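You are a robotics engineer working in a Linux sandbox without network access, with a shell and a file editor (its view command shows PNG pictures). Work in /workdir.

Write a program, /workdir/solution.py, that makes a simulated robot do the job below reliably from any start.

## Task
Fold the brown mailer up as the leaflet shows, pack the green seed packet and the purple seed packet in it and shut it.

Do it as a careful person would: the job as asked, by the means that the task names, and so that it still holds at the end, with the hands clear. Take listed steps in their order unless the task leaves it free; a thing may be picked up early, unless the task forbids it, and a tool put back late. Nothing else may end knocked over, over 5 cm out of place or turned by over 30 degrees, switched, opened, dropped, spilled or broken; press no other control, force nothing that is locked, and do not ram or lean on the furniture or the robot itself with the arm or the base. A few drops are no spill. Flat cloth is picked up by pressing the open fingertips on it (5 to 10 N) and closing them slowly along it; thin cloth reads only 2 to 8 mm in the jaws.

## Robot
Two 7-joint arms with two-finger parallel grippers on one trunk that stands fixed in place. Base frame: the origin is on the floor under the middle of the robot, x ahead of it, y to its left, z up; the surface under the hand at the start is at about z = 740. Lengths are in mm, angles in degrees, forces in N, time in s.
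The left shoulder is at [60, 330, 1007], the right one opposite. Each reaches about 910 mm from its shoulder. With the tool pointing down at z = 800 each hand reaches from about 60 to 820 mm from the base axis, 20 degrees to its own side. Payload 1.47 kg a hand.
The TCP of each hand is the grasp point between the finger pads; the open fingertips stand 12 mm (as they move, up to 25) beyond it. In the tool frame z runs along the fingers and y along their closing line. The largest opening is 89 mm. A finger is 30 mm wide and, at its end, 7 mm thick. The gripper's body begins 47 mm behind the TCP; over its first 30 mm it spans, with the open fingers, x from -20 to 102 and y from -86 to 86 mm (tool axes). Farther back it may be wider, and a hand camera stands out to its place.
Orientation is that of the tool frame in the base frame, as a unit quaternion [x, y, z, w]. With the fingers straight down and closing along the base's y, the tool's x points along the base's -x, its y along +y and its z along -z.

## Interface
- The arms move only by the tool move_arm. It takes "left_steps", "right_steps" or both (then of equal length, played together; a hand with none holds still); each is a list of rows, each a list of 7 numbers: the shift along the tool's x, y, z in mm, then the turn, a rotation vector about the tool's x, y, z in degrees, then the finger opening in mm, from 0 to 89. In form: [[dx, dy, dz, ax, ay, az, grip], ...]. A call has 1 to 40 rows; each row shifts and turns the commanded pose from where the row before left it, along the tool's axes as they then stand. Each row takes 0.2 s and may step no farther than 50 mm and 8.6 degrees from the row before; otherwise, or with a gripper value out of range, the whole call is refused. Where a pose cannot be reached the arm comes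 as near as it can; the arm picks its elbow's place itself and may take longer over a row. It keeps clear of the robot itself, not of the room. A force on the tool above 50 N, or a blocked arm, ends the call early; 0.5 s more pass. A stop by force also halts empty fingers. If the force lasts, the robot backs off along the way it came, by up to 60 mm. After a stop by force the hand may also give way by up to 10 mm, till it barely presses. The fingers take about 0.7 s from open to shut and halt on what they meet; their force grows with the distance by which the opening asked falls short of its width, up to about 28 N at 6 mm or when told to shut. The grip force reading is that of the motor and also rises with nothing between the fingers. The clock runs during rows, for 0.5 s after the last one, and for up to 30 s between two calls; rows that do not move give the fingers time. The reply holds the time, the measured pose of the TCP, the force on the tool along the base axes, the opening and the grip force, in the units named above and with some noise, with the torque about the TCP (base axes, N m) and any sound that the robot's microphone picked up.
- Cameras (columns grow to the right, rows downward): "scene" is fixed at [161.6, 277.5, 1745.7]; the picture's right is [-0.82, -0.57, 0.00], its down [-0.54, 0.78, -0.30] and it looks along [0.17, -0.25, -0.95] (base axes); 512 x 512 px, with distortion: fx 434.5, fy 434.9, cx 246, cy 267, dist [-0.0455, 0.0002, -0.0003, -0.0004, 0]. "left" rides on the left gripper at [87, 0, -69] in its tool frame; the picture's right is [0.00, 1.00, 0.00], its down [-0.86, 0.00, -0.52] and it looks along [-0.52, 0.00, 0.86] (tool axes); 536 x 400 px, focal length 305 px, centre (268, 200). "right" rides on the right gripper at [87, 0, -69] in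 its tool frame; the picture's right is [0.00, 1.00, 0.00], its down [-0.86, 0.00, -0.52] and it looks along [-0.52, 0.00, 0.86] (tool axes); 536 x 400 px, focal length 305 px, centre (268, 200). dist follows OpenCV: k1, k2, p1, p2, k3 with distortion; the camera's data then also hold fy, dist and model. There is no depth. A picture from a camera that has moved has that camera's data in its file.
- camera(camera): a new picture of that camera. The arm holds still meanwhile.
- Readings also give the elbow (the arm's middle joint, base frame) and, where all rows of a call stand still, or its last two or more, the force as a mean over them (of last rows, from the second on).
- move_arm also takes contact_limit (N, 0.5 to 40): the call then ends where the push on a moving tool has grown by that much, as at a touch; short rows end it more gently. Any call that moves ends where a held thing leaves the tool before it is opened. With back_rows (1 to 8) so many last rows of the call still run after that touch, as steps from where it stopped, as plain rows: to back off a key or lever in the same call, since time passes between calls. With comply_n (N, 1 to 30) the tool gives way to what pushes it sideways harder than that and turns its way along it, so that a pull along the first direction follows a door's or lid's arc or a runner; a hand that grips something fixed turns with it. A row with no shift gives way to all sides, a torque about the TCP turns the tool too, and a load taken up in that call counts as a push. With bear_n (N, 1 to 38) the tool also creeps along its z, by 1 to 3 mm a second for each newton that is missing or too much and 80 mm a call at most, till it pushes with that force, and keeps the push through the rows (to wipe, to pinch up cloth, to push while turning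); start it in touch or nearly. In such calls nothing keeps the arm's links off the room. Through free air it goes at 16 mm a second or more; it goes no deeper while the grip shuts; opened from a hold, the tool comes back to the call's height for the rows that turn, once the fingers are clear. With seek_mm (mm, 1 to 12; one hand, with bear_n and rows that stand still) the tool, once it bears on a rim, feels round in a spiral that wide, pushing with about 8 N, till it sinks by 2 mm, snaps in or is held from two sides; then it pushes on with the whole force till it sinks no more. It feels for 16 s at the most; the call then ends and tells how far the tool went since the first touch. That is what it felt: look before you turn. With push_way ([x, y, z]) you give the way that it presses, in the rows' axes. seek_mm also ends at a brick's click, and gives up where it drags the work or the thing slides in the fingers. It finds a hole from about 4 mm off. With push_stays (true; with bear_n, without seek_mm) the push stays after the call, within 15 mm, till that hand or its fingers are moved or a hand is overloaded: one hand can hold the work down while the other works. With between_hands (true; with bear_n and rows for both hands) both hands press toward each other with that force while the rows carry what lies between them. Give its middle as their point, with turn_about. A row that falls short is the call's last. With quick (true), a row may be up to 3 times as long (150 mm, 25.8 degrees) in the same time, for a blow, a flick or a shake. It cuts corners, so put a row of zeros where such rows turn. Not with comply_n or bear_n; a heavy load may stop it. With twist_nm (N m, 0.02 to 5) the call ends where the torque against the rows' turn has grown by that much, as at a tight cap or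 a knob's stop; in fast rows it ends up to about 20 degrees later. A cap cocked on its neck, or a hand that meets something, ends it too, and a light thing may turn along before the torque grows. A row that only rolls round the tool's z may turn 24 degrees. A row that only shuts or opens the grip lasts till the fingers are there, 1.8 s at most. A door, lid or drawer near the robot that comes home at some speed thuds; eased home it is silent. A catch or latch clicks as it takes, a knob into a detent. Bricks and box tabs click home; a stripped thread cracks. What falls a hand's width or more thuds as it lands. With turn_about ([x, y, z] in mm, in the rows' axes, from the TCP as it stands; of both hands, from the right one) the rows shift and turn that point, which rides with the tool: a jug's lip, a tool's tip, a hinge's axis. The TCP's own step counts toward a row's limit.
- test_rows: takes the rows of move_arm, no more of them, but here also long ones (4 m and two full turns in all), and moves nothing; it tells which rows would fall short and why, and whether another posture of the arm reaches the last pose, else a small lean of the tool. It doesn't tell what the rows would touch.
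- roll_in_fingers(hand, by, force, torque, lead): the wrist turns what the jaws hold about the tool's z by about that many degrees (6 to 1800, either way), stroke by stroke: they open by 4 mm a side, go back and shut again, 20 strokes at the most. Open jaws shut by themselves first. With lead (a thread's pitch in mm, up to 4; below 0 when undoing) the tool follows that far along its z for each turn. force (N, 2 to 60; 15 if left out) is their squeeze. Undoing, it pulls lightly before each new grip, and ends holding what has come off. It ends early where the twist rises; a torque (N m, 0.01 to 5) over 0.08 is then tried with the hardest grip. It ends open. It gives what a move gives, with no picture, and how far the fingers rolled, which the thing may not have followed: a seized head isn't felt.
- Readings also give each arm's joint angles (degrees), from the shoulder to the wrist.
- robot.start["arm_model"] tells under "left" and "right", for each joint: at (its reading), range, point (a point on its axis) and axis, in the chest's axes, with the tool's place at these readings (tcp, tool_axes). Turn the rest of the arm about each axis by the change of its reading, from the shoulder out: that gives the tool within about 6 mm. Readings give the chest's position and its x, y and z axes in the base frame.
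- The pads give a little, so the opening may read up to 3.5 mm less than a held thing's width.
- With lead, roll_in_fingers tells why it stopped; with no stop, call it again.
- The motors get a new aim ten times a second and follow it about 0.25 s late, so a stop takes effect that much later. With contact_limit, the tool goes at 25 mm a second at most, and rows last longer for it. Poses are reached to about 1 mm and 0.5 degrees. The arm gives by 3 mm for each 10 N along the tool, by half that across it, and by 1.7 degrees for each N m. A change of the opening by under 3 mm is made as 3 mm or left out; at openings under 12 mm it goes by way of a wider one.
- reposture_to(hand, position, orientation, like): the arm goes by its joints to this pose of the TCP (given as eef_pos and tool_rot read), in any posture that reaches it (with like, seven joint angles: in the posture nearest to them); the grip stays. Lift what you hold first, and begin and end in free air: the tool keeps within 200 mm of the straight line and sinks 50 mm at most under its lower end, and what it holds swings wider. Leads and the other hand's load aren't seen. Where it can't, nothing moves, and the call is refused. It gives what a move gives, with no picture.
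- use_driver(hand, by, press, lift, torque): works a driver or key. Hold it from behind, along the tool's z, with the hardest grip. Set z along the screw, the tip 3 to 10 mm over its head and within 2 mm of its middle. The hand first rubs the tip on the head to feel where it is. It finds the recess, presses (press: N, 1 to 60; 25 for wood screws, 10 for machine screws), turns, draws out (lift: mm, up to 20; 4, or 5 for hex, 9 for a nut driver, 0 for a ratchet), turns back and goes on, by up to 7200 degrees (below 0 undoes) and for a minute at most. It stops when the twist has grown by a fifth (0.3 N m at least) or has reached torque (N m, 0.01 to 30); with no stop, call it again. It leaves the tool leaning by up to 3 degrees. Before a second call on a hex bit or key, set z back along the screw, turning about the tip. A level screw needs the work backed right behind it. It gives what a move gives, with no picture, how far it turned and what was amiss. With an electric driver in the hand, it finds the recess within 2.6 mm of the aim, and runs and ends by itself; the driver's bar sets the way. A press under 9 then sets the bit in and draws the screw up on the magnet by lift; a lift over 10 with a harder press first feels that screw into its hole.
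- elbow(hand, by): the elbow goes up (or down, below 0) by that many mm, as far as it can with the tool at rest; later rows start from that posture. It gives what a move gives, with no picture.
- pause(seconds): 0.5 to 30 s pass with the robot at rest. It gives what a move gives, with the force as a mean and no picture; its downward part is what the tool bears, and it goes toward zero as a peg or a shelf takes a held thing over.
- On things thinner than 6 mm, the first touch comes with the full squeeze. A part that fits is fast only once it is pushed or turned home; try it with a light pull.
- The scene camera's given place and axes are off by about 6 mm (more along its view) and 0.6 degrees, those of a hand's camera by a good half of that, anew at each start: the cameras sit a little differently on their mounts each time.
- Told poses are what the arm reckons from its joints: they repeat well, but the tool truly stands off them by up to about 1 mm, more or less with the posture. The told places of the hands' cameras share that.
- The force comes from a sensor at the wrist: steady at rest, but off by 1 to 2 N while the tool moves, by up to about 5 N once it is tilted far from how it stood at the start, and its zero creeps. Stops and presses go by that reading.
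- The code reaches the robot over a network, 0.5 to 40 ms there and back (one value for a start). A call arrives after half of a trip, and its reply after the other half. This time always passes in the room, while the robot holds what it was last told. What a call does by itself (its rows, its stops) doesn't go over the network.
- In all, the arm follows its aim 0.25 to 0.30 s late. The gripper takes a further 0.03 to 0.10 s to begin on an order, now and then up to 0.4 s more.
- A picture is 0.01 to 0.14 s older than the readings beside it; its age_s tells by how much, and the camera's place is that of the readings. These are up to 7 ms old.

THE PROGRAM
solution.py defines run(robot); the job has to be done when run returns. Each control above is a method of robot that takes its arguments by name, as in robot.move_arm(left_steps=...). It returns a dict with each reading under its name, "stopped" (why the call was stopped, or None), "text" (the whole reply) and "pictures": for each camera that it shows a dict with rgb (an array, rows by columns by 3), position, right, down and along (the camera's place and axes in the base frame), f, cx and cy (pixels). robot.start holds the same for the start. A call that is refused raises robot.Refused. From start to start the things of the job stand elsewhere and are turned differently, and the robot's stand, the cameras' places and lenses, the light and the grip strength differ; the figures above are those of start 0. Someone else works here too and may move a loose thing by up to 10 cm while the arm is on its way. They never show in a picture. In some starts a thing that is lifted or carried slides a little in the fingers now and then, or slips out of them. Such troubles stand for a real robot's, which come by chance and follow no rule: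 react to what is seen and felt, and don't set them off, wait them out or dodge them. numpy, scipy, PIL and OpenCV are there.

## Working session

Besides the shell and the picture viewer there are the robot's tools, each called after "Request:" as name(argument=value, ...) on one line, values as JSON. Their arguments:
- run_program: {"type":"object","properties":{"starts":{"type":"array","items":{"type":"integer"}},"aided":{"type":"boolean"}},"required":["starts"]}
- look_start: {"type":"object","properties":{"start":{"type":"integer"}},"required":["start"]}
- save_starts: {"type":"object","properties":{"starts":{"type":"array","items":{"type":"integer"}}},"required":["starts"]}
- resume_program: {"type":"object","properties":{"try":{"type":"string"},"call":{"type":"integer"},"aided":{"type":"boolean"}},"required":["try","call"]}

Start 0 reads:
time_s: 0.0
left_eef_pos: [432.5, 313.7, 1025.0]
left_tool_rot: [-0.001, 1.0, 0.0, 0.0]
left_wrist_force: [0.0, 0.0, 0.0]
left_wrist_torque: [0.0, 0.0, 0.0]
left_width: 89.0
left_finger_force: 0.1
left_joint angles: [53.6, -29.0, -41.8, 127.0, -19.5, 76.3, -159.6]
left_elbow: [23.9, 438.0, 1282.1]
right_eef_pos: [385.0, -71.2, 1058.5]
right_tool_rot: [-0.001, 1.0, 0.0, 0.0]
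right_wrist_force: [0.0, 0.0, 0.0]
right_wrist_torque: [0.0, 0.0, 0.0]
right_width: 89.0
right_finger_force: 0.0
right_joint angles: [40.9, -12.5, -2.1, 115.1, -0.5, 77.4, -141.1]
right_elbow: [51.9, -339.2, 1303.8]
chest position: [-0.0, -0.0, 1007.2]
chest axes: [[1.0, 0.0004, 0.0], [-0.0004, 1.0, 0.0], [0.0, 0.0, 1.0]]
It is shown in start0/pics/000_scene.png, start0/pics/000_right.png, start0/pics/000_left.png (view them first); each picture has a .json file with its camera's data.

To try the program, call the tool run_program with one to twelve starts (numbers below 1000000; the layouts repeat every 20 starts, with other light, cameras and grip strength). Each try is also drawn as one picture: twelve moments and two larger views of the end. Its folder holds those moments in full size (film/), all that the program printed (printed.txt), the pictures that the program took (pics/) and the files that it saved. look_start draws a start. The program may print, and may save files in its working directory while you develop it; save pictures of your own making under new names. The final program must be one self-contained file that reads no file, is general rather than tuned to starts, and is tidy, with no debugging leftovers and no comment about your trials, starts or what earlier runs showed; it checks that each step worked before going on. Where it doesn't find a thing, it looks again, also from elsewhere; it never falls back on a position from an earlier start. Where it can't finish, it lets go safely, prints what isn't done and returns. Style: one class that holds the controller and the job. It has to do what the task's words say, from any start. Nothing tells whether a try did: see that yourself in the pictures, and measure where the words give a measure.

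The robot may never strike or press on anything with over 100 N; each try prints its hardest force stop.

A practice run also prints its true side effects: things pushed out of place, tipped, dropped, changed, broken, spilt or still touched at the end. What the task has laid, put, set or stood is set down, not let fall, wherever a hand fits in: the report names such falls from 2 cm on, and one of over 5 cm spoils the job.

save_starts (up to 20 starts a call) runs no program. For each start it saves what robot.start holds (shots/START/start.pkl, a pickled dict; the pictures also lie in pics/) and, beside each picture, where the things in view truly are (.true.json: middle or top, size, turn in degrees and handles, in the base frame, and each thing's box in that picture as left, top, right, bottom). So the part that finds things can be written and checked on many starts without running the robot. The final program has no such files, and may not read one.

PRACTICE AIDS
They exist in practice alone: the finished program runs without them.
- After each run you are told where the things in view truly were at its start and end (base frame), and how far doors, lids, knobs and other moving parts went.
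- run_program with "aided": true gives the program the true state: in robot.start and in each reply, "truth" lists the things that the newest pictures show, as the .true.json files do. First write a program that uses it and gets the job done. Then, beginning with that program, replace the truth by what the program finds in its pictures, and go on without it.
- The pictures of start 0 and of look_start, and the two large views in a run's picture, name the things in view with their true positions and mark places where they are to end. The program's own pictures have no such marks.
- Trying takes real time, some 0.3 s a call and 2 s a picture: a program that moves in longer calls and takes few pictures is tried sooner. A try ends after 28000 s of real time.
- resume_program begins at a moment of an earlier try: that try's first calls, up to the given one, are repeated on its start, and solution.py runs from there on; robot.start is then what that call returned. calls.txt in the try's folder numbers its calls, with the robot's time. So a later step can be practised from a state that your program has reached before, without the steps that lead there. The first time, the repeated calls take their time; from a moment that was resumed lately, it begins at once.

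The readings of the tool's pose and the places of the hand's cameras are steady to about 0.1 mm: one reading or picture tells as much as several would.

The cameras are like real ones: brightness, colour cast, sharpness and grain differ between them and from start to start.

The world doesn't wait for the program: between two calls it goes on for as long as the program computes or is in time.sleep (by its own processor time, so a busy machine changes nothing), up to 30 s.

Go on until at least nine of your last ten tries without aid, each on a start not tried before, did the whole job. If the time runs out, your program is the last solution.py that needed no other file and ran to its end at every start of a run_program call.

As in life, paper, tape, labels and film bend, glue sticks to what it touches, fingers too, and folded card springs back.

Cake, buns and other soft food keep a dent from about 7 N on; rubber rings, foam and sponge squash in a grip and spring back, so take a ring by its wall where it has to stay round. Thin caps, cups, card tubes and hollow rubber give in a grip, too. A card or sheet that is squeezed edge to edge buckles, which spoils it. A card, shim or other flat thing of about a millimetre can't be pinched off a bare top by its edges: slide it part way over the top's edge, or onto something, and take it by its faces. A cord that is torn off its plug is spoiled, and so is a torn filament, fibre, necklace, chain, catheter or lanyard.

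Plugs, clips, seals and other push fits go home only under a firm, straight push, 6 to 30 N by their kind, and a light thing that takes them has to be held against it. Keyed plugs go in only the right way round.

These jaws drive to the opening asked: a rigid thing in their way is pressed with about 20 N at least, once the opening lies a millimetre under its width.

```bash
cd /workdir && ls -laR . | head -50 && cat start0/pics/*.json; nproc; free -g; python3 -c "import cv2, scipy, numpy; print(cv2.__version__, scipy.__version__, numpy.__version__)"
```

```text
.:
total 16
drwxr-xr-x  4 agent agent 4096 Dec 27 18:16 .
drwxr-xr-x 22 root  root  4096 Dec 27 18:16 ..
drwxr-xr-x  2 agent agent 4096 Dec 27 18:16 pics
drwxr-xr-x  3 agent agent 4096 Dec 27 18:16 start0

./pics:
total 8
drwxr-xr-x 2 agent agent 4096 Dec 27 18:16 .
drwxr-xr-x 4 agent agent 4096 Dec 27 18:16 ..

./start0:
total 12
drwxr-xr-x 3 agent agent 4096 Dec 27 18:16 .
drwxr-xr-x 4 agent agent 4096 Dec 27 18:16 ..
drwxr-xr-x 2 agent agent 4096 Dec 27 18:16 pics

./start0/pics:
total 1076
drwxr-xr-x 2 agent agent   4096 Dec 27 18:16 .
drwxr-xr-x 3 agent agent   4096 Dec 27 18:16 ..
-rw-r--r-- 1 agent agent    194 Jan  1  1970 000_left.json
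-rw-r--r-- 1 agent agent 300266 Jan  1  1970 000_left.png
-rw-r--r-- 1 agent agent    191 Jan  1  1970 000_right.json
-rw-r--r-- 1 agent agent 322323 Jan  1  1970 000_right.png
-rw-r--r-- 1 agent agent    274 Jan  1  1970 000_scene.json
-rw-r--r-- 1 agent agent 453216 Jan  1  1970 000_scene.png
{"position": [346.0, 312.8, 1094.3], "right": [-0.0011, 1.0, -0.0005], "down": [0.8563, 0.0013, 0.5165], "along": [0.5165, 0.0002, -0.8563], "f": 305.0, "cx": 268.0, "cy": 200.0, "age_s": 0.022}{"position": [297.3, -71.2, 1127.1], "right": [-0.0009, 1.0, -0.0004], "down": [0.8564, 0.001, 0.5163], "along": [0.5163, -0.0, -0.8564], "f": 305.0, "cx": 268.0, "cy": 200.0, "age_s": 0.038}{"position": [161.6, 277.5, 1745.7], "right": [-0.823, -0.568, 0.0], "down": [-0.5416, 0.7848, -0.3013], "along": [0.1711, -0.248, -0.9535], "f": 434.5, "cx": 246.0, "cy": 267.0, "fy": 434.9, "dist": [-0.0455, 0.0002, -0.0003, -0.0004, 0], "model": "radial", "age_s": 0.025}2
               total        used        free      shared  buff/cache   available
Mem:               3           0           3           0           0           3
Swap:              0           0           0
4.12.0 1.16.1 2.3.5
```

View /workdir/start0/pics/000_scene.png

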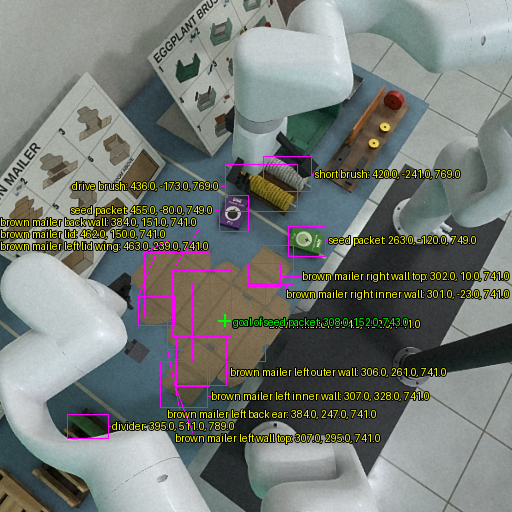

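View /workdir/start0/pics/000_right.png

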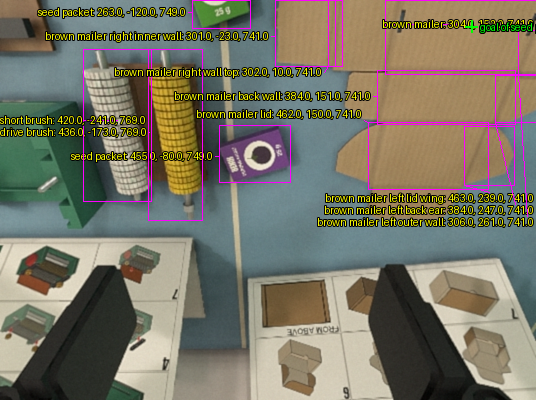

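View /workdir/start0/pics/000_left.png

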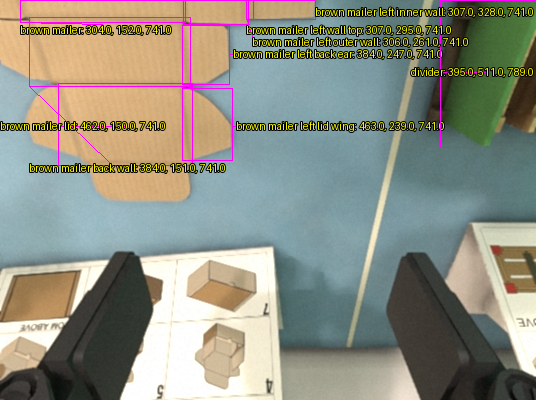

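Request:
save_starts(starts=[0,1,2,3,4,5,6,7,8,9,10,11,12,13,14,15,16,17,18,19])

```text
shots/0: start.pkl, pics/000_scene.true.json, pics/000_right.true.json, pics/000_left.true.json
shots/1: start.pkl, pics/000_scene.true.json, pics/000_right.true.json, pics/000_left.true.json
shots/2: start.pkl, pics/000_scene.true.json, pics/000_right.true.json, pics/000_left.true.json
shots/3: start.pkl, pics/000_scene.true.json, pics/000_right.true.json, pics/000_left.true.json
shots/4: start.pkl, pics/000_scene.true.json, pics/000_right.true.json, pics/000_left.true.json
shots/5: start.pkl, pics/000_scene.true.json, pics/000_right.true.json, pics/000_left.true.json
shots/6: start.pkl, pics/000_scene.true.json, pics/000_right.true.json, pics/000_left.true.json
shots/7: start.pkl, pics/000_scene.true.json, pics/000_right.true.json, pics/000_left.true.json
shots/8: start.pkl, pics/000_scene.true.json, pics/000_right.true.json, pics/000_left.true.json
shots/9: start.pkl, pics/000_scene.true.json, pics/000_right.true.json, pics/000_left.true.json
shots/10: start.pkl, pics/000_scene.true.json, pics/000_right.true.json, pics/000_left.true.json
shots/11: start.pkl, pics/000_scene.true.json, pics/000_right.true.json, pics/000_left.true.json
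shots/12: start.pkl, pics/000_scene.true.json, pics/000_right.true.json, pics/000_left.true.json
shots/13: start.pkl, pics/000_scene.true.json, pics/000_right.true.json, pics/000_left.true.json
shots/14: start.pkl, pics/000_scene.true.json, pics/000_right.true.json, pics/000_left.true.json
shots/15: start.pkl, pics/000_scene.true.json, pics/000_right.true.json, pics/000_left.true.json
shots/16: start.pkl, pics/000_scene.true.json, pics/000_right.true.json, pics/000_left.true.json
shots/17: start.pkl, pics/000_scene.true.json, pics/000_right.true.json, pics/000_left.true.json
shots/18: start.pkl, pics/000_scene.true.json, pics/000_right.true.json, pics/000_left.true.json
shots/19: start.pkl, pics/000_scene.true.json, pics/000_right.true.json, pics/000_left.true.json
```

```bash
cd /workdir && ls -la shots/0 shots/0/pics && cat shots/0/pics/000_scene.true.json | python3 -m json.tool --compact | head -c 8000; echo; python3 -c "
import pickle
s=pickle.load(open('shots/0/start.pkl','rb'))
for k,v in s.items():
    if k=='pictures':
        for c,p in v.items(): print(c,{kk:(vv if kk!='rgb' else vv.shape) for kk,vv in p.items()})
    else: print(k,':',v)
"
```

```text
shots/0:
total 2044
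drwxr-xr-x  3 agent agent    4096 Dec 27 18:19 .
drwxr-xr-x 22 agent agent    4096 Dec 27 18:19 ..
drwxr-xr-x  2 agent agent    4096 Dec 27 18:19 pics
-rw-r--r--  1 agent agent 2077609 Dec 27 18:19 start.pkl

shots/0/pics:
total 1080
drwxr-xr-x 2 agent agent   4096 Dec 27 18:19 .
drwxr-xr-x 3 agent agent   4096 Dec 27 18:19 ..
-rw-r--r-- 1 agent agent    194 Jan  1  1970 000_left.json
-rw-r--r-- 1 agent agent 299690 Jan  1  1970 000_left.png
-rw-r--r-- 1 agent agent   3049 Jan  1  1970 000_left.true.json
-rw-r--r-- 1 agent agent    191 Jan  1  1970 000_right.json
-rw-r--r-- 1 agent agent 313149 Jan  1  1970 000_right.png
-rw-r--r-- 1 agent agent   3140 Jan  1  1970 000_right.true.json
-rw-r--r-- 1 agent agent    274 Jan  1  1970 000_scene.json
-rw-r--r-- 1 agent agent 451223 Jan  1  1970 000_scene.png
-rw-r--r-- 1 agent agent   3245 Jan  1  1970 000_scene.true.json
{"time_s":0.0,"things":[{"name":"brown mailer","centre":[304.0,152.0,741.0],"size":[156.0,98.0,3.0],"yaw":-91.0,"tilt":0,"foot_top_z":[740.0,743.0],"box":[192,283,265,361]},{"name":"seed packet","centre":[263.0,-120.0,749.0],"size":[52.0,80.0,18.0],"yaw":107.0,"tilt":0,"foot_top_z":[740.0,758.0],"box":[288,226,325,256]},{"name":"brown mailer inside","top":[308.0,152.0,743.0],"size":[112.0,71.0],"yaw":-91.0},{"name":"seed packet","centre":[455.0,-80.0,749.0],"size":[52.0,80.0,18.0],"yaw":-162.0,"tilt":0,"foot_top_z":[740.0,758.0],"box":[219,195,248,231]},{"name":"brown mailer left lid wing","centre":[463.0,239.0,741.0],"handles":[[473.0,260.0,741.0]],"moves":"turns","axis":[1.0,-0.02,0.0],"pivot":[461.0,217.0,741.0],"now":0.0,"shut_open":[90.0,0.0],"box":[138,296,174,325]},{"name":"brown mailer left back ear","centre":[384.0,247.0,741.0],"handles":[[380.0,263.0,741.0]],"moves":"turns","axis":[1.0,-0.02,0.0],"pivot":[386.0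,226.0,741.0],"now":0.0,"shut_open":[90.0,0.0],"box":[167,321,191,349]},{"name":"drive brush","centre":[436.0,-173.0,769.0],"size":[42.0,42.0,214.0],"yaw":-90.0,"tilt":90,"foot_top_z":[747.0,791.0],"box":[225,164,297,211]},{"name":"divider","centre":[395.0,511.0,789.0],"size":[114.0,7.0,82.0],"yaw":0.0,"tilt":0,"foot_top_z":[748.0,830.0],"box":[67,414,108,438]},{"name":"brown mailer left inner wall","centre":[307.0,328.0,741.0],"handles":[[308.0,351.0,741.0]],"moves":"turns","axis":[1.0,-0.02,0.0],"pivot":[307.0,298.0,741.0],"now":-0.0,"shut_open":[90.0,0.0],"box":[160,361,207,407]},{"name":"brown mailer left wall top","centre":[307.0,295.0,741.0],"moves":"turns","axis":[1.0,-0.02,0.0],"pivot":[307.0,292.0,741.0],"now":-0.0,"shut_open":[90.0,0.0],"box":[175,359,209,386]},{"name":"brown mailer left outer wall","centre":[306.0,261.0,741.0],"moves":"turns","axis":[1.0,-0.02,0.0],"pivot":[306.0,231.0,741.0],"now":-0.0,"shut_open":[90.0,0.0],"box":[176,336,226,385]},{"name":"brown mailer lid","centre":[462.0,150.0,741.0],"moves":"turns","axis":[-0.02,-1.0,0.0],"pivot":[414.0,150.0,741.0],"now":-0.0,"shut_open":[90.0,0.0],"box":[144,252,209,317]},{"name":"brown mailer back wall","centre":[384.0,151.0,741.0],"moves":"turns","axis":[-0.02,-1.0,0.0],"pivot":[353.0,151.0,741.0],"now":-0.0,"shut_open":[90.0,0.0],"box":[172,270,231,336]},{"name":"brown mailer right inner wall","centre":[301.0,-23.0,741.0],"handles":[[301.0,-46.0,741.0]],"moves":"turns","axis":[-1.0,0.02,0.0],"pivot":[302.0,6.0,741.0],"now":-0.0,"shut_open":[90.0,0.0],"box":[249,245,293,284]},{"name":"short brush","centre":[420.0,-241.0,769.0],"size":[42.0,42.0,183.0],"yaw":-90.0,"tilt":90,"foot_top_z":[747.0,791.0],"box":[263,156,311,191]},{"name":"brown mailer right wall top","centre":[302.0,10.0,741.0],"moves":"turns","axis":[-1.0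,0.02,0.0],"pivot":[302.0,13.0,741.0],"now":-0.0,"shut_open":[90.0,0.0],"box":[248,263,280,286]}]}

stopped : None
text : time_s: 0.0
left_eef_pos: [432.5, 313.7, 1025.0]
left_tool_rot: [-0.001, 1.0, 0.0, 0.0]
left_wrist_force: [0.0, 0.0, 0.0]
left_wrist_torque: [0.0, 0.0, 0.0]
left_width: 89.0
left_finger_force: 0.1
left_joint angles: [53.6, -29.0, -41.8, 127.0, -19.5, 76.3, -159.6]
left_elbow: [23.9, 438.0, 1282.1]
right_eef_pos: [385.0, -71.2, 1058.5]
right_tool_rot: [-0.001, 1.0, 0.0, 0.0]
right_wrist_force: [0.0, 0.0, 0.0]
right_wrist_torque: [0.0, 0.0, 0.0]
right_width: 89.0
right_finger_force: 0.0
right_joint angles: [40.9, -12.5, -2.1, 115.1, -0.5, 77.4, -141.1]
right_elbow: [51.9, -339.2, 1303.8]
chest position: [-0.0, -0.0, 1007.2]
chest axes: [[1.0, 0.0004, 0.0], [-0.0004, 1.0, 0.0], [0.0, 0.0, 1.0]]
time_s : 0.0
left_eef_pos : [432.5, 313.7, 1025.0]
left_tool_rot : [-0.001, 1.0, 0.0, 0.0]
left_wrist_force : [0.0, 0.0, 0.0]
left_wrist_torque : [0.0, 0.0, 0.0]
left_width : 89.0
left_finger_force : 0.1
left_joint angles : [53.6, -29.0, -41.8, 127.0, -19.5, 76.3, -159.6]
left_elbow : [23.9, 438.0, 1282.1]
right_eef_pos : [385.0, -71.2, 1058.5]
right_tool_rot : [-0.001, 1.0, 0.0, 0.0]
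right_wrist_force : [0.0, 0.0, 0.0]
right_wrist_torque : [0.0, 0.0, 0.0]
right_width : 89.0
right_finger_force : 0.0
right_joint angles : [40.9, -12.5, -2.1, 115.1, -0.5, 77.4, -141.1]
right_elbow : [51.9, -339.2, 1303.8]
chest position : [-0.0, -0.0, 1007.2]
chest axes : [[1.0, 0.0004, 0.0], [-0.0004, 1.0, 0.0], [0.0, 0.0, 1.0]]
scene {'position': array([ 161.6,  277.5, 1745.7]), 'right': array([-0.823, -0.568,  0.   ]), 'down': array([-0.5416,  0.7848, -0.3013]), 'along': array([ 0.1711, -0.248 , -0.9535]), 'f': 434.5, 'cx': 246.0, 'cy': 267.0, 'fy': 434.9, 'dist': array([-0.0455,  0.0002, -0.0003, -0.0004,  0.    ]), 'model': 'radial', 'age_s': 0.025, 'rgb': (512, 512, 3)}
right {'position': array([ 297.3,  -71.2, 1127.1]), 'right': array([-9.e-04,  1.e+00, -4.e-04]), 'down': array([0.8564, 0.001 , 0.5163]), 'along': array([ 0.5163, -0.    , -0.8564]), 'f': 305.0, 'cx': 268.0, 'cy': 200.0, 'age_s': 0.038, 'rgb': (400, 536, 3)}
left {'position': array([ 346. ,  312.8, 1094.3]), 'right': array([-1.1e-03,  1.0e+00, -5.0e-04]), 'down': array([0.8563, 0.0013, 0.5165]), 'along': array([ 5.165e-01,  2.000e-04, -8.563e-01]), 'f': 305.0, 'cx': 268.0, 'cy': 200.0, 'age_s': 0.022, 'rgb': (400, 536, 3)}
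arm_model : {'left': {'at': [53.61, -29.04, -41.79, 127.01, -19.46, 76.26, -159.56], 'range': [[-175.0, 175.0], [-116.0, 118.0], [-175.0, 175.0], [-3.0, 181.0], [-175.0, 175.0], [-95.0, 178.0], [-175.0, 175.0]], 'point': [[60.0, 330.0, 0.0], [60.0, 330.0, 0.0], [-24.4, 444.5, 256.2], [24.1, 437.7, 275.2], [361.2, 339.9, 264.9], [361.2, 339.9, 264.9], [432.5, 313.5, 167.9]], 'axis': [[0.0, 0.0, -1.0], [0.805, 0.5933, 0.0], [0.288, -0.3908, -0.8743], [0.2545, 0.9114, -0.3235], [-0.9106, 0.3385, 0.2373], [0.3485, 0.9373, 0.0001], [-0.0002, 0.0, 1.0]], 'slides': [False, False, False, False, False, False, False], 'tcp': [432.5, 313.5, 18.1], 'tool_axes': [[-1.0, -0.0008, -0.0002], [-0.0008, 1.0, 0.0], [0.0002, 0.0, -1.0]]}, 'right': {'at': [40.92, -12.48, -2.13, 115.09, -0.49, 77.37, -141.08], 'range': [[-175.0, 175.0], [-116.0, 118.0], [-175.0, 175.0], [-3.0, 181.0], [-175.0, 175.0], [-95.0, 178.0], [-175.0, 175.0]], 'point': [[60.0, -330.0, 0.0], [60.0, -330.0, 0.0], [12.2, -371.5, 286.1], [52.1, -339.4, 297.4], [325.7, -119.1, 298.2], [325.7, -119.1, 298.2], [384.8, -71.4, 201.2]], 'axis': [[0.0, 0.0, 1.0], [-0.655, 0.7556, 0.0], [-0.1633, -0.1415, 0.9764], [-0.6272, 0.7788, 0.008], [0.759, 0.6134, -0.2185], [-0.6286, 0.7777, -0.0004], [0.0004, -0.0001, -1.0]], 'slides': [False, False, False, False, False, False, False], 'tcp': [384.9, -71.4, 51.4], 'tool_axes': [[-1.0, -0.0005, -0.0004], [-0.0005, 1.0, -0.0001], [0.0004, -0.0001, -1.0]]}}
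```

```bash
cd /workdir && python3 -c "
import json,glob,pickle
for s in range(20):
    T={}
    for c in ['scene','left','right']:
        for t in json.load(open(f'shots/{s}/pics/000_{c}.true.json'))['things']:
            k=(t['name'],tuple(t.get('centre',t.get('top',[]))))
            T[k]=t
    st=pickle.load(open(f'shots/{s}/start.pkl','rb'))
    print('---',s,st['left_eef_pos'],st['right_eef_pos'],st['chest position'], st['pictures']['scene']['position'])
    for k,t in sorted(T.items()):
        if t['name'].startswith('brown mailer ') and s>0 and 'inside' not in t['name']: continue
        print('  ',{a:b for a,b in t.items() if a not in('box','tilt','moves')})
"
python3 -c "
from PIL import Image
for g in range(2):
  W=Image.new('RGB',(512*4,512*3))
  for i in range(10):
    W.paste(Image.open(f'shots/{g*10+i}/pics/000_scene.png'),(512*(i%4),512*(i//4)))
  W.save(f'pics/all{g}.png')
"
```

```text
--- 0 [432.5, 313.7, 1025.0] [385.0, -71.2, 1058.5] [-0.0, -0.0, 1007.2] [ 161.6  277.5 1745.7]
   {'name': 'brown mailer', 'centre': [304.0, 152.0, 741.0], 'size': [156.0, 98.0, 3.0], 'yaw': -91.0, 'foot_top_z': [740.0, 743.0]}
   {'name': 'brown mailer back wall', 'centre': [384.0, 151.0, 741.0], 'axis': [-0.02, -1.0, 0.0], 'pivot': [353.0, 151.0, 741.0], 'now': -0.0, 'shut_open': [90.0, 0.0]}
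   {'name': 'brown mailer inside', 'top': [308.0, 152.0, 743.0], 'size': [112.0, 71.0], 'yaw': -91.0}
   {'name': 'brown mailer left back ear', 'centre': [384.0, 247.0, 741.0], 'handles': [[380.0, 263.0, 741.0]], 'axis': [1.0, -0.02, 0.0], 'pivot': [386.0, 226.0, 741.0], 'now': 0.0, 'shut_open': [90.0, 0.0]}
   {'name': 'brown mailer left inner wall', 'centre': [307.0, 328.0, 741.0], 'handles': [[308.0, 351.0, 741.0]], 'axis': [1.0, -0.02, 0.0], 'pivot': [307.0, 298.0, 741.0], 'now': -0.0, 'shut_open': [90.0, 0.0]}
   {'name': 'brown mailer left lid wing', 'centre': [463.0, 239.0, 741.0], 'handles': [[473.0, 260.0, 741.0]], 'axis': [1.0, -0.02, 0.0], 'pivot': [461.0, 217.0, 741.0], 'now': 0.0, 'shut_open': [90.0, 0.0]}
   {'name': 'brown mailer left outer wall', 'centre': [306.0, 261.0, 741.0], 'axis': [1.0, -0.02, 0.0], 'pivot': [306.0, 231.0, 741.0], 'now': -0.0, 'shut_open': [90.0, 0.0]}
   {'name': 'brown mailer left wall top', 'centre': [307.0, 295.0, 741.0], 'axis': [1.0, -0.02, 0.0], 'pivot': [307.0, 292.0, 741.0], 'now': -0.0, 'shut_open': [90.0, 0.0]}
   {'name': 'brown mailer lid', 'centre': [462.0, 150.0, 741.0], 'axis': [-0.02, -1.0, 0.0], 'pivot': [414.0, 150.0, 741.0], 'now': -0.0, 'shut_open': [90.0, 0.0]}
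   {'name': 'brown mailer right inner wall', 'centre': [301.0, -23.0, 741.0], 'handles': [[301.0, -46.0, 741.0]], 'axis': [-1.0, 0.02, 0.0], 'pivot': [302.0, 6.0, 741.0], 'now': -0.0, 'shut_open': [90.0, 0.0]}
   {'name': 'brown mailer right wall top', 'centre': [302.0, 10.0, 741.0], 'axis': [-1.0, 0.02, 0.0], 'pivot': [302.0, 13.0, 741.0], 'now': -0.0, 'shut_open': [90.0, 0.0]}
   {'name': 'divider', 'centre': [395.0, 511.0, 789.0], 'size': [114.0, 7.0, 82.0], 'yaw': 0.0, 'foot_top_z': [748.0, 830.0]}
   {'name': 'drive brush', 'centre': [436.0, -173.0, 769.0], 'size': [42.0, 42.0, 214.0], 'yaw': -90.0, 'foot_top_z': [747.0, 791.0]}
   {'name': 'seed packet', 'centre': [263.0, -120.0, 749.0], 'size': [52.0, 80.0, 18.0], 'yaw': 107.0, 'foot_top_z': [740.0, 758.0]}
   {'name': 'seed packet', 'centre': [455.0, -80.0, 749.0], 'size': [52.0, 80.0, 18.0], 'yaw': -162.0, 'foot_top_z': [740.0, 758.0]}
   {'name': 'short brush', 'centre': [420.0, -241.0, 769.0], 'size': [42.0, 42.0, 183.0], 'yaw': -90.0, 'foot_top_z': [747.0, 791.0]}
--- 1 [367.3, 136.1, 1079.6] [417.2, -200.9, 1023.7] [-0.0, -0.1, 1006.8] [ 204.6  632.8 1405.5]
   {'name': 'brown mailer', 'centre': [348.0, 59.0, 741.0], 'size': [156.0, 98.0, 3.0], 'yaw': -101.0, 'foot_top_z': [740.0, 743.0]}
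   {'name': 'brown mailer inside', 'top': [352.0, 58.0, 743.0], 'size': [112.0, 71.0], 'yaw': -101.0}
   {'name': 'divider', 'centre': [395.0, 311.0, 789.0], 'size': [114.0, 7.0, 82.0], 'yaw': 0.0, 'foot_top_z': [748.0, 830.0]}
   {'name': 'drive brush', 'centre': [436.0, -373.0, 769.0], 'size': [42.0, 42.0, 214.0], 'yaw': -90.0, 'foot_top_z': [747.0, 791.0]}
   {'name': 'roller rest', 'centre': [420.0, -406.0, 747.0], 'size': [116.0, 150.0, 13.0], 'yaw': -90.0, 'foot_top_z': [740.0, 753.0]}
   {'name': 'seed packet', 'centre': [435.0, -174.0, 749.0], 'size': [52.0, 80.0, 18.0], 'yaw': 148.0, 'foot_top_z': [740.0, 758.0]}
   {'name': 'seed packet', 'centre': [543.0, -213.0, 749.0], 'size': [52.0, 80.0, 18.0], 'yaw': -51.0, 'foot_top_z': [740.0, 758.0]}
--- 2 [490.9, 209.3, 974.0] [486.1, -206.2, 988.6] [-0.0, -0.1, 1007.2] [    4.6 -1529.1  2204.3]
   {'name': 'brown mailer', 'centre': [457.0, 101.0, 741.0], 'size': [156.0, 98.0, 3.0], 'yaw': -64.0, 'foot_top_z': [740.0, 743.0]}
   {'name': 'brown mailer inside', 'top': [460.0, 102.0, 743.0], 'size': [112.0, 71.0], 'yaw': -64.0}
   {'name': 'divider', 'centre': [495.0, 411.0, 789.0], 'size': [114.0, 7.0, 82.0], 'yaw': 0.0, 'foot_top_z': [748.0, 830.0]}
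   {'name': 'drive brush', 'centre': [536.0, -273.0, 769.0], 'size': [42.0, 42.0, 214.0], 'yaw': -90.0, 'foot_top_z': [747.0, 791.0]}
   {'name': 'roller rest', 'centre': [520.0, -306.0, 747.0], 'size': [116.0, 150.0, 13.0], 'yaw': -90.0, 'foot_top_z': [740.0, 753.0]}
   {'name': 'seed packet', 'centre': [386.0, -119.0, 749.0], 'size': [52.0, 80.0, 18.0], 'yaw': -129.0, 'foot_top_z': [740.0, 758.0]}
   {'name': 'seed packet', 'centre': [605.0, -161.0, 749.0], 'size': [52.0, 80.0, 18.0], 'yaw': 127.0, 'foot_top_z': [740.0, 758.0]}
   {'name': 'short brush', 'centre': [520.0, -341.0, 769.0], 'size': [42.0, 42.0, 183.0], 'yaw': -90.0, 'foot_top_z': [747.0, 791.0]}
--- 3 [389.4, 39.3, 1064.5] [502.1, -395.9, 1004.6] [0.2, 0.1, 1007.0] [ 149.1 -251.5 1735.8]
   {'name': 'brown mailer', 'centre': [352.0, 25.0, 741.0], 'size': [156.0, 98.0, 3.0], 'yaw': -54.0, 'foot_top_z': [740.0, 743.0]}
   {'name': 'brown mailer inside', 'top': [355.0, 28.0, 743.0], 'size': [112.0, 71.0], 'yaw': -54.0}
   {'name': 'brusher frame', 'centre': [457.0, -593.0, 791.0], 'size': [192.0, 140.0, 102.0], 'yaw': -90.0, 'foot_top_z': [740.0, 842.0]}
   {'name': 'brusher leaflet', 'centre': [694.0, -593.0, 873.0], 'size': [420.0, 193.0, 265.0], 'yaw': -90.0, 'foot_top_z': [740.0, 1005.0]}
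   {'name': 'drive brush', 'centre': [436.0, -373.0, 769.0], 'size': [42.0, 42.0, 214.0], 'yaw': -90.0, 'foot_top_z': [747.0, 791.0]}
   {'name': 'roller rest', 'centre': [420.0, -406.0, 747.0], 'size': [116.0, 150.0, 13.0], 'yaw': -90.0, 'foot_top_z': [740.0, 753.0]}
   {'name': 'seed packet', 'centre': [311.0, -291.0, 749.0], 'size': [52.0, 80.0, 18.0], 'yaw': 109.0, 'foot_top_z': [740.0, 758.0]}
   {'name': 'seed packet', 'centre': [497.0, -255.0, 749.0], 'size': [52.0, 80.0, 18.0], 'yaw': 69.0, 'foot_top_z': [740.0, 758.0]}
   {'name': 'short brush', 'centre': [420.0, -441.0, 769.0], 'size': [42.0, 42.0, 183.0], 'yaw': -90.0, 'foot_top_z': [747.0, 791.0]}
--- 4 [478.2, 238.4, 1002.7] [444.1, -130.3, 1043.7] [-0.2, 0.2, 1007.0] [  73.    70.1 1709.8]
   {'name': 'brown mailer', 'centre': [373.0, 126.0, 741.0], 'size': [156.0, 98.0, 3.0], 'yaw': -78.0, 'foot_top_z': [740.0, 743.0]}
   {'name': 'brown mailer inside', 'top': [376.0, 127.0, 743.0], 'size': [112.0, 71.0], 'yaw': -78.0}
   {'name': 'divider', 'centre': [395.0, 411.0, 789.0], 'size': [114.0, 7.0, 82.0], 'yaw': 0.0, 'foot_top_z': [748.0, 830.0]}
   {'name': 'drive brush', 'centre': [436.0, -273.0, 769.0], 'size': [42.0, 42.0, 214.0], 'yaw': -90.0, 'foot_top_z': [747.0, 791.0]}
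   {'name': 'seed packet', 'centre': [265.0, -90.0, 749.0], 'size': [52.0, 80.0, 18.0], 'yaw': -85.0, 'foot_top_z': [740.0, 758.0]}
   {'name': 'seed packet', 'centre': [440.0, -169.0, 749.0], 'size': [52.0, 80.0, 18.0], 'yaw': 63.0, 'foot_top_z': [740.0, 758.0]}
--- 5 [283.4, 662.5, 1016.8] [384.7, -73.1, 1059.3] [-0.1, -0.1, 1007.0] [ 179.8   94.3 1744.1]
   {'name': 'brown mailer', 'centre': [425.0, 211.0, 741.0], 'size': [156.0, 98.0, 3.0], 'yaw': -58.0, 'foot_top_z': [740.0, 743.0]}
   {'name': 'brown mailer inside', 'top': [429.0, 213.0, 743.0], 'size': [112.0, 71.0], 'yaw': -58.0}
   {'name': 'corner post', 'centre': [365.0, 726.0, 801.0], 'size': [24.0, 24.0, 112.0], 'yaw': -180.0, 'foot_top_z': [745.0, 856.0]}
   {'name': 'divider', 'centre': [445.0, 511.0, 789.0], 'size': [114.0, 7.0, 82.0], 'yaw': 0.0, 'foot_top_z': [748.0, 830.0]}
   {'name': 'drive brush', 'centre': [486.0, -173.0, 769.0], 'size': [42.0, 42.0, 214.0], 'yaw': -90.0, 'foot_top_z': [747.0, 791.0]}
   {'name': 'post holder', 'centre': [337.0, 807.0, 749.0], 'size': [216.0, 104.0, 19.0], 'yaw': -90.0, 'foot_top_z': [740.0, 759.0]}
   {'name': 'roller rest', 'centre': [470.0, -206.0, 747.0], 'size': [116.0, 150.0, 13.0], 'yaw': -90.0, 'foot_top_z': [740.0, 753.0]}
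   {'name': 'seed packet', 'centre': [438.0, -33.0, 749.0], 'size': [52.0, 80.0, 18.0], 'yaw': -47.0, 'foot_top_z': [740.0, 758.0]}
   {'name': 'seed packet', 'centre': [561.0, -67.0, 749.0], 'size': [52.0, 80.0, 18.0], 'yaw': 110.0, 'foot_top_z': [740.0, 758.0]}
   {'name': 'short brush', 'centre': [470.0, -241.0, 769.0], 'size': [42.0, 42.0, 183.0], 'yaw': -90.0, 'foot_top_z': [747.0, 791.0]}
   {'name': 'short slat', 'centre': [445.0, 545.0, 770.0], 'size': [112.0, 7.0, 44.0], 'yaw': 0.0, 'foot_top_z': [748.0, 792.0]}
   {'name': 'short slat', 'centre': [445.0, 579.0, 770.0], 'size': [112.0, 7.0, 44.0], 'yaw': 0.0, 'foot_top_z': [748.0, 792.0]}
   {'name': 'short slat', 'centre': [445.0, 613.0, 770.0], 'size': [112.0, 7.0, 44.0], 'yaw': 0.0, 'foot_top_z': [748.0, 792.0]}
   {'name': 'short slat', 'centre': [445.0, 647.0, 770.0], 'size': [112.0, 7.0, 44.0], 'yaw': 0.0, 'foot_top_z': [748.0, 792.0]}
   {'name': 'short slat holder', 'centre': [445.0, 579.0, 750.0], 'size': [168.0, 120.0, 20.0], 'yaw': -90.0, 'foot_top_z': [740.0, 760.0]}
--- 6 [414.5, 205.7, 1017.1] [368.3, -133.9, 1080.7] [0.0, 0.1, 1007.0] [ 214.2 -871.1 1681.5]
   {'name': 'brown mailer', 'centre': [354.0, 115.0, 741.0], 'size': [156.0, 98.0, 3.0], 'yaw': -110.0, 'foot_top_z': [740.0, 743.0]}
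   {'name': 'brown mailer inside', 'top': [358.0, 114.0, 743.0], 'size': [112.0, 71.0], 'yaw': -110.0}
   {'name': 'divider', 'centre': [395.0, 361.0, 789.0], 'size': [114.0, 7.0, 82.0], 'yaw': 0.0, 'foot_top_z': [748.0, 830.0]}
   {'name': 'seed packet', 'centre': [273.0, -160.0, 749.0], 'size': [52.0, 80.0, 18.0], 'yaw': -71.0, 'foot_top_z': [740.0, 758.0]}
   {'name': 'seed packet', 'centre': [501.0, -171.0, 749.0], 'size': [52.0, 80.0, 18.0], 'yaw': -14.0, 'foot_top_z': [740.0, 758.0]}
   {'name': 'short slat', 'centre': [395.0, 395.0, 770.0], 'size': [112.0, 7.0, 44.0], 'yaw': 0.0, 'foot_top_z': [748.0, 792.0]}
   {'name': 'short slat', 'centre': [395.0, 429.0, 770.0], 'size': [112.0, 7.0, 44.0], 'yaw': 0.0, 'foot_top_z': [748.0, 792.0]}
--- 7 [438.2, 305.3, 1027.1] [446.8, -120.9, 1052.8] [0.1, -0.0, 1007.1] [ -32.4 -260.2 1612.8]
   {'name': 'brown mailer', 'centre': [341.0, 143.0, 741.0], 'size': [156.0, 98.0, 3.0], 'yaw': -88.0, 'foot_top_z': [740.0, 743.0]}
   {'name': 'brown mailer inside', 'top': [345.0, 143.0, 743.0], 'size': [112.0, 71.0], 'yaw': -88.0}
   {'name': 'divider', 'centre': [395.0, 511.0, 789.0], 'size': [114.0, 7.0, 82.0], 'yaw': 0.0, 'foot_top_z': [748.0, 830.0]}
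   {'name': 'drive brush', 'centre': [436.0, -173.0, 769.0], 'size': [42.0, 42.0, 214.0], 'yaw': -90.0, 'foot_top_z': [747.0, 791.0]}
   {'name': 'roller rest', 'centre': [420.0, -206.0, 747.0], 'size': [116.0, 150.0, 13.0], 'yaw': -90.0, 'foot_top_z': [740.0, 753.0]}
   {'name': 'seed packet', 'centre': [246.0, -74.0, 749.0], 'size': [52.0, 80.0, 18.0], 'yaw': -6.0, 'foot_top_z': [740.0, 758.0]}
   {'name': 'seed packet', 'centre': [463.0, -40.0, 749.0], 'size': [52.0, 80.0, 18.0], 'yaw': -101.0, 'foot_top_z': [740.0, 758.0]}
   {'name': 'short brush', 'centre': [420.0, -241.0, 769.0], 'size': [42.0, 42.0, 183.0], 'yaw': -90.0, 'foot_top_z': [747.0, 791.0]}
--- 8 [401.9, 305.2, 1045.3] [388.5, -47.6, 1072.0] [0.1, 0.2, 1006.8] [ 386.1 -456.4 1457. ]
   {'name': 'brown mailer', 'centre': [431.0, 212.0, 741.0], 'size': [156.0, 98.0, 3.0], 'yaw': -83.0, 'foot_top_z': [740.0, 743.0]}
   {'name': 'brown mailer inside', 'top': [435.0, 212.0, 743.0], 'size': [112.0, 71.0], 'yaw': -83.0}
   {'name': 'divider', 'centre': [445.0, 511.0, 789.0], 'size': [114.0, 7.0, 82.0], 'yaw': 0.0, 'foot_top_z': [748.0, 830.0]}
   {'name': 'drive brush', 'centre': [486.0, -173.0, 769.0], 'size': [42.0, 42.0, 214.0], 'yaw': -90.0, 'foot_top_z': [747.0, 791.0]}
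   {'name': 'seed packet', 'centre': [424.0, -56.0, 749.0], 'size': [52.0, 80.0, 18.0], 'yaw': -110.0, 'foot_top_z': [740.0, 758.0]}
   {'name': 'seed packet', 'centre': [561.0, -26.0, 749.0], 'size': [52.0, 80.0, 18.0], 'yaw': -49.0, 'foot_top_z': [740.0, 758.0]}
--- 9 [420.2, 194.8, 1039.4] [447.5, -119.0, 979.3] [0.0, -0.1, 1007.0] [ 212.  -850.3 1687.6]
   {'name': 'brown mailer', 'centre': [308.0, 130.0, 741.0], 'size': [156.0, 98.0, 3.0], 'yaw': -78.0, 'foot_top_z': [740.0, 743.0]}
   {'name': 'brown mailer inside', 'top': [312.0, 131.0, 743.0], 'size': [112.0, 71.0], 'yaw': -78.0}
   {'name': 'drive brush', 'centre': [436.0, -273.0, 769.0], 'size': [42.0, 42.0, 214.0], 'yaw': -90.0, 'foot_top_z': [747.0, 791.0]}
   {'name': 'roller rest', 'centre': [420.0, -306.0, 747.0], 'size': [116.0, 150.0, 13.0], 'yaw': -90.0, 'foot_top_z': [740.0, 753.0]}
   {'name': 'seed packet', 'centre': [331.0, -199.0, 749.0], 'size': [52.0, 80.0, 18.0], 'yaw': -78.0, 'foot_top_z': [740.0, 758.0]}
   {'name': 'seed packet', 'centre': [491.0, -76.0, 749.0], 'size': [52.0, 80.0, 18.0], 'yaw': 168.0, 'foot_top_z': [740.0, 758.0]}
   {'name': 'short brush', 'centre': [420.0, -341.0, 769.0], 'size': [42.0, 42.0, 183.0], 'yaw': -90.0, 'foot_top_z': [747.0, 791.0]}
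--- 10 [456.8, 70.5, 1026.0] [379.9, -263.8, 1080.7] [-0.1, 0.1, 1007.0] [ 262.8  654.6 1361.4]
   {'name': 'brown mailer', 'centre': [436.0, 16.0, 741.0], 'size': [156.0, 98.0, 3.0], 'yaw': -103.0, 'foot_top_z': [740.0, 743.0]}
   {'name': 'brown mailer inside', 'top': [440.0, 15.0, 743.0], 'size': [112.0, 71.0], 'yaw': -103.0}
   {'name': 'seed packet', 'centre': [452.0, -254.0, 749.0], 'size': [52.0, 80.0, 18.0], 'yaw': 145.0, 'foot_top_z': [740.0, 758.0]}
   {'name': 'seed packet', 'centre': [622.0, -222.0, 749.0], 'size': [52.0, 80.0, 18.0], 'yaw': 75.0, 'foot_top_z': [740.0, 758.0]}
--- 11 [375.2, 111.5, 1074.0] [441.4, -217.4, 1010.2] [0.0, 0.2, 1006.9] [  18.6 -444.3 1472.3]
   {'name': 'brown mailer', 'centre': [420.0, 81.0, 741.0], 'size': [156.0, 98.0, 3.0], 'yaw': -119.0, 'foot_top_z': [740.0, 743.0]}
   {'name': 'brown mailer inside', 'top': [423.0, 79.0, 743.0], 'size': [112.0, 71.0], 'yaw': -119.0}
   {'name': 'drive brush', 'centre': [486.0, -323.0, 769.0], 'size': [42.0, 42.0, 214.0], 'yaw': -90.0, 'foot_top_z': [747.0, 791.0]}
   {'name': 'roller rest', 'centre': [470.0, -356.0, 747.0], 'size': [116.0, 150.0, 13.0], 'yaw': -90.0, 'foot_top_z': [740.0, 753.0]}
   {'name': 'seed packet', 'centre': [352.0, -237.0, 749.0], 'size': [52.0, 80.0, 18.0], 'yaw': 80.0, 'foot_top_z': [740.0, 758.0]}
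   {'name': 'seed packet', 'centre': [517.0, -215.0, 749.0], 'size': [52.0, 80.0, 18.0], 'yaw': 7.0, 'foot_top_z': [740.0, 758.0]}
   {'name': 'short brush', 'centre': [470.0, -391.0, 769.0], 'size': [42.0, 42.0, 183.0], 'yaw': -90.0, 'foot_top_z': [747.0, 791.0]}
--- 12 [364.4, 285.1, 1081.1] [448.1, -114.2, 1046.4] [0.1, 0.1, 1007.1] [ 487.1 -562.3 1343.3]
   {'name': 'brown mailer', 'centre': [486.0, 199.0, 741.0], 'size': [156.0, 98.0, 3.0], 'yaw': -120.0, 'foot_top_z': [740.0, 743.0]}
   {'name': 'brown mailer inside', 'top': [489.0, 197.0, 743.0], 'size': [112.0, 71.0], 'yaw': -120.0}
   {'name': 'divider', 'centre': [495.0, 461.0, 789.0], 'size': [114.0, 7.0, 82.0], 'yaw': 0.0, 'foot_top_z': [748.0, 830.0]}
   {'name': 'drive brush', 'centre': [536.0, -223.0, 769.0], 'size': [42.0, 42.0, 214.0], 'yaw': -90.0, 'foot_top_z': [747.0, 791.0]}
   {'name': 'roller rest', 'centre': [520.0, -256.0, 747.0], 'size': [116.0, 150.0, 13.0], 'yaw': -90.0, 'foot_top_z': [740.0, 753.0]}
   {'name': 'seed packet', 'centre': [462.0, -54.0, 749.0], 'size': [52.0, 80.0, 18.0], 'yaw': 60.0, 'foot_top_z': [740.0, 758.0]}
   {'name': 'seed packet', 'centre': [583.0, -117.0, 749.0], 'size': [52.0, 80.0, 18.0], 'yaw': 165.0, 'foot_top_z': [740.0, 758.0]}
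   {'name': 'short brush', 'centre': [520.0, -291.0, 769.0], 'size': [42.0, 42.0, 183.0], 'yaw': -90.0, 'foot_top_z': [747.0, 791.0]}
--- 13 [448.0, 116.0, 1057.9] [427.2, -177.2, 1044.6] [0.1, 0.0, 1006.9] [ 233.   -24.8 1762.8]
   {'name': 'brown mailer', 'centre': [366.0, 72.0, 741.0], 'size': [156.0, 98.0, 3.0], 'yaw': -80.0, 'foot_top_z': [740.0, 743.0]}
   {'name': 'brown mailer inside', 'top': [370.0, 73.0, 743.0], 'size': [112.0, 71.0], 'yaw': -80.0}
   {'name': 'divider', 'centre': [395.0, 311.0, 789.0], 'size': [114.0, 7.0, 82.0], 'yaw': 0.0, 'foot_top_z': [748.0, 830.0]}
   {'name': 'drive brush', 'centre': [436.0, -373.0, 769.0], 'size': [42.0, 42.0, 214.0], 'yaw': -90.0, 'foot_top_z': [747.0, 791.0]}
   {'name': 'seed packet', 'centre': [300.0, -214.0, 749.0], 'size': [52.0, 80.0, 18.0], 'yaw': -75.0, 'foot_top_z': [740.0, 758.0]}
   {'name': 'seed packet', 'centre': [564.0, -177.0, 749.0], 'size': [52.0, 80.0, 18.0], 'yaw': -65.0, 'foot_top_z': [740.0, 758.0]}
--- 14 [443.0, 134.7, 983.0] [394.8, -240.8, 1067.0] [-0.0, 0.0, 1007.0] [  -6.4  597.6 1318.4]
   {'name': 'brown mailer', 'centre': [407.0, 93.0, 741.0], 'size': [156.0, 98.0, 3.0], 'yaw': -118.0, 'foot_top_z': [740.0, 743.0]}
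   {'name': 'brown mailer inside', 'top': [410.0, 91.0, 743.0], 'size': [112.0, 71.0], 'yaw': -118.0}
   {'name': 'seed packet', 'centre': [383.0, -242.0, 749.0], 'size': [52.0, 80.0, 18.0], 'yaw': 110.0, 'foot_top_z': [740.0, 758.0]}
   {'name': 'seed packet', 'centre': [493.0, -173.0, 749.0], 'size': [52.0, 80.0, 18.0], 'yaw': -152.0, 'foot_top_z': [740.0, 758.0]}
--- 15 [440.0, 143.0, 1019.9] [472.4, -285.8, 1010.6] [-0.0, 0.1, 1007.1] [  -3.  -373.8 1582.1]
   {'name': 'brown mailer', 'centre': [470.0, 44.0, 741.0], 'size': [156.0, 98.0, 3.0], 'yaw': -29.0, 'foot_top_z': [740.0, 743.0]}
   {'name': 'brown mailer inside', 'top': [472.0, 48.0, 743.0], 'size': [112.0, 71.0], 'yaw': -29.0}
   {'name': 'divider', 'centre': [445.0, 311.0, 789.0], 'size': [114.0, 7.0, 82.0], 'yaw': 0.0, 'foot_top_z': [748.0, 830.0]}
   {'name': 'drive brush', 'centre': [486.0, -373.0, 769.0], 'size': [42.0, 42.0, 214.0], 'yaw': -90.0, 'foot_top_z': [747.0, 791.0]}
   {'name': 'roller rest', 'centre': [470.0, -406.0, 747.0], 'size': [116.0, 150.0, 13.0], 'yaw': -90.0, 'foot_top_z': [740.0, 753.0]}
   {'name': 'seed packet', 'centre': [344.0, -164.0, 749.0], 'size': [52.0, 80.0, 18.0], 'yaw': 121.0, 'foot_top_z': [740.0, 758.0]}
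   {'name': 'seed packet', 'centre': [634.0, -220.0, 749.0], 'size': [52.0, 80.0, 18.0], 'yaw': 38.0, 'foot_top_z': [740.0, 758.0]}
   {'name': 'short brush', 'centre': [470.0, -441.0, 769.0], 'size': [42.0, 42.0, 183.0], 'yaw': -90.0, 'foot_top_z': [747.0, 791.0]}
--- 16 [539.9, 340.8, 1024.5] [442.1, -138.2, 1046.7] [-0.1, 0.2, 1006.9] [ 336.  -602.4 1355.3]
   {'name': 'brown mailer', 'centre': [494.0, 169.0, 741.0], 'size': [156.0, 98.0, 3.0], 'yaw': -93.0, 'foot_top_z': [740.0, 743.0]}
   {'name': 'brown mailer inside', 'top': [498.0, 169.0, 743.0], 'size': [112.0, 71.0], 'yaw': -93.0}
   {'name': 'divider', 'centre': [495.0, 461.0, 789.0], 'size': [114.0, 7.0, 82.0], 'yaw': 0.0, 'foot_top_z': [748.0, 830.0]}
   {'name': 'drive brush', 'centre': [536.0, -223.0, 769.0], 'size': [42.0, 42.0, 214.0], 'yaw': -90.0, 'foot_top_z': [747.0, 791.0]}
   {'name': 'roller rest', 'centre': [520.0, -256.0, 747.0], 'size': [116.0, 150.0, 13.0], 'yaw': -90.0, 'foot_top_z': [740.0, 753.0]}
   {'name': 'seed packet', 'centre': [372.0, -124.0, 749.0], 'size': [52.0, 80.0, 18.0], 'yaw': -171.0, 'foot_top_z': [740.0, 758.0]}
   {'name': 'seed packet', 'centre': [583.0, -93.0, 749.0], 'size': [52.0, 80.0, 18.0], 'yaw': 162.0, 'foot_top_z': [740.0, 758.0]}
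   {'name': 'short brush', 'centre': [520.0, -291.0, 769.0], 'size': [42.0, 42.0, 183.0], 'yaw': -90.0, 'foot_top_z': [747.0, 791.0]}
   {'name': 'short slat', 'centre': [495.0, 495.0, 770.0], 'size': [112.0, 7.0, 44.0], 'yaw': 0.0, 'foot_top_z': [748.0, 792.0]}
   {'name': 'short slat', 'centre': [495.0, 529.0, 770.0], 'size': [112.0, 7.0, 44.0], 'yaw': 0.0, 'foot_top_z': [748.0, 792.0]}
--- 17 [415.7, 261.6, 1082.6] [455.7, -79.6, 1048.7] [-0.1, 0.0, 1007.0] [ 300.  -510.7 1455.8]
   {'name': 'brown mailer', 'centre': [439.0, 147.0, 742.0], 'size': [156.0, 98.0, 3.0], 'yaw': -30.0, 'foot_top_z': [740.0, 743.0]}
   {'name': 'brown mailer inside', 'top': [441.0, 150.0, 743.0], 'size': [112.0, 71.0], 'yaw': -30.0}
   {'name': 'divider', 'centre': [495.0, 411.0, 789.0], 'size': [114.0, 7.0, 82.0], 'yaw': 0.0, 'foot_top_z': [748.0, 830.0]}
   {'name': 'drive brush', 'centre': [536.0, -273.0, 769.0], 'size': [42.0, 42.0, 214.0], 'yaw': -90.0, 'foot_top_z': [747.0, 791.0]}
   {'name': 'seed packet', 'centre': [397.0, -29.0, 749.0], 'size': [52.0, 80.0, 18.0], 'yaw': -14.0, 'foot_top_z': [740.0, 758.0]}
   {'name': 'seed packet', 'centre': [516.0, -104.0, 749.0], 'size': [52.0, 80.0, 18.0], 'yaw': 104.0, 'foot_top_z': [740.0, 758.0]}
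--- 18 [558.6, 225.0, 985.7] [596.9, -208.0, 986.9] [-0.1, -0.2, 1006.9] [ 188.4  -12.2 1741.8]
   {'name': 'brown mailer', 'centre': [428.0, 153.0, 741.0], 'size': [156.0, 98.0, 3.0], 'yaw': -114.0, 'foot_top_z': [740.0, 743.0]}
   {'name': 'brown mailer inside', 'top': [432.0, 151.0, 743.0], 'size': [112.0, 71.0], 'yaw': -114.0}
   {'name': 'divider', 'centre': [495.0, 411.0, 789.0], 'size': [114.0, 7.0, 82.0], 'yaw': 0.0, 'foot_top_z': [748.0, 830.0]}
   {'name': 'drive brush', 'centre': [536.0, -273.0, 769.0], 'size': [42.0, 42.0, 214.0], 'yaw': -90.0, 'foot_top_z': [747.0, 791.0]}
   {'name': 'roller rest', 'centre': [520.0, -306.0, 747.0], 'size': [116.0, 150.0, 13.0], 'yaw': -90.0, 'foot_top_z': [740.0, 753.0]}
   {'name': 'seed packet', 'centre': [389.0, -178.0, 749.0], 'size': [52.0, 80.0, 18.0], 'yaw': -167.0, 'foot_top_z': [740.0, 758.0]}
   {'name': 'seed packet', 'centre': [552.0, -143.0, 749.0], 'size': [52.0, 80.0, 18.0], 'yaw': 121.0, 'foot_top_z': [740.0, 758.0]}
   {'name': 'short brush', 'centre': [520.0, -341.0, 769.0], 'size': [42.0, 42.0, 183.0], 'yaw': -90.0, 'foot_top_z': [747.0, 791.0]}
--- 19 [440.9, 301.3, 997.1] [380.4, -92.9, 1064.5] [0.0, 0.0, 1006.9] [ 133.4 -545.9 1420.8]
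   {'name': 'brown mailer', 'centre': [499.0, 180.0, 741.0], 'size': [156.0, 98.0, 3.0], 'yaw': -48.0, 'foot_top_z': [740.0, 743.0]}
   {'name': 'brown mailer inside', 'top': [502.0, 183.0, 743.0], 'size': [112.0, 71.0], 'yaw': -48.0}
   {'name': 'divider', 'centre': [495.0, 511.0, 789.0], 'size': [114.0, 7.0, 82.0], 'yaw': 0.0, 'foot_top_z': [748.0, 830.0]}
   {'name': 'drive brush', 'centre': [536.0, -173.0, 769.0], 'size': [42.0, 42.0, 214.0], 'yaw': -90.0, 'foot_top_z': [747.0, 791.0]}
   {'name': 'seed packet', 'centre': [348.0, -120.0, 749.0], 'size': [52.0, 80.0, 18.0], 'yaw': -13.0, 'foot_top_z': [740.0, 758.0]}
   {'name': 'seed packet', 'centre': [525.0, -46.0, 749.0], 'size': [52.0, 80.0, 18.0], 'yaw': -79.0, 'foot_top_z': [740.0, 758.0]}
   {'name': 'short slat', 'centre': [495.0, 545.0, 770.0], 'size': [112.0, 7.0, 44.0], 'yaw': 0.0, 'foot_top_z': [748.0, 792.0]}
```

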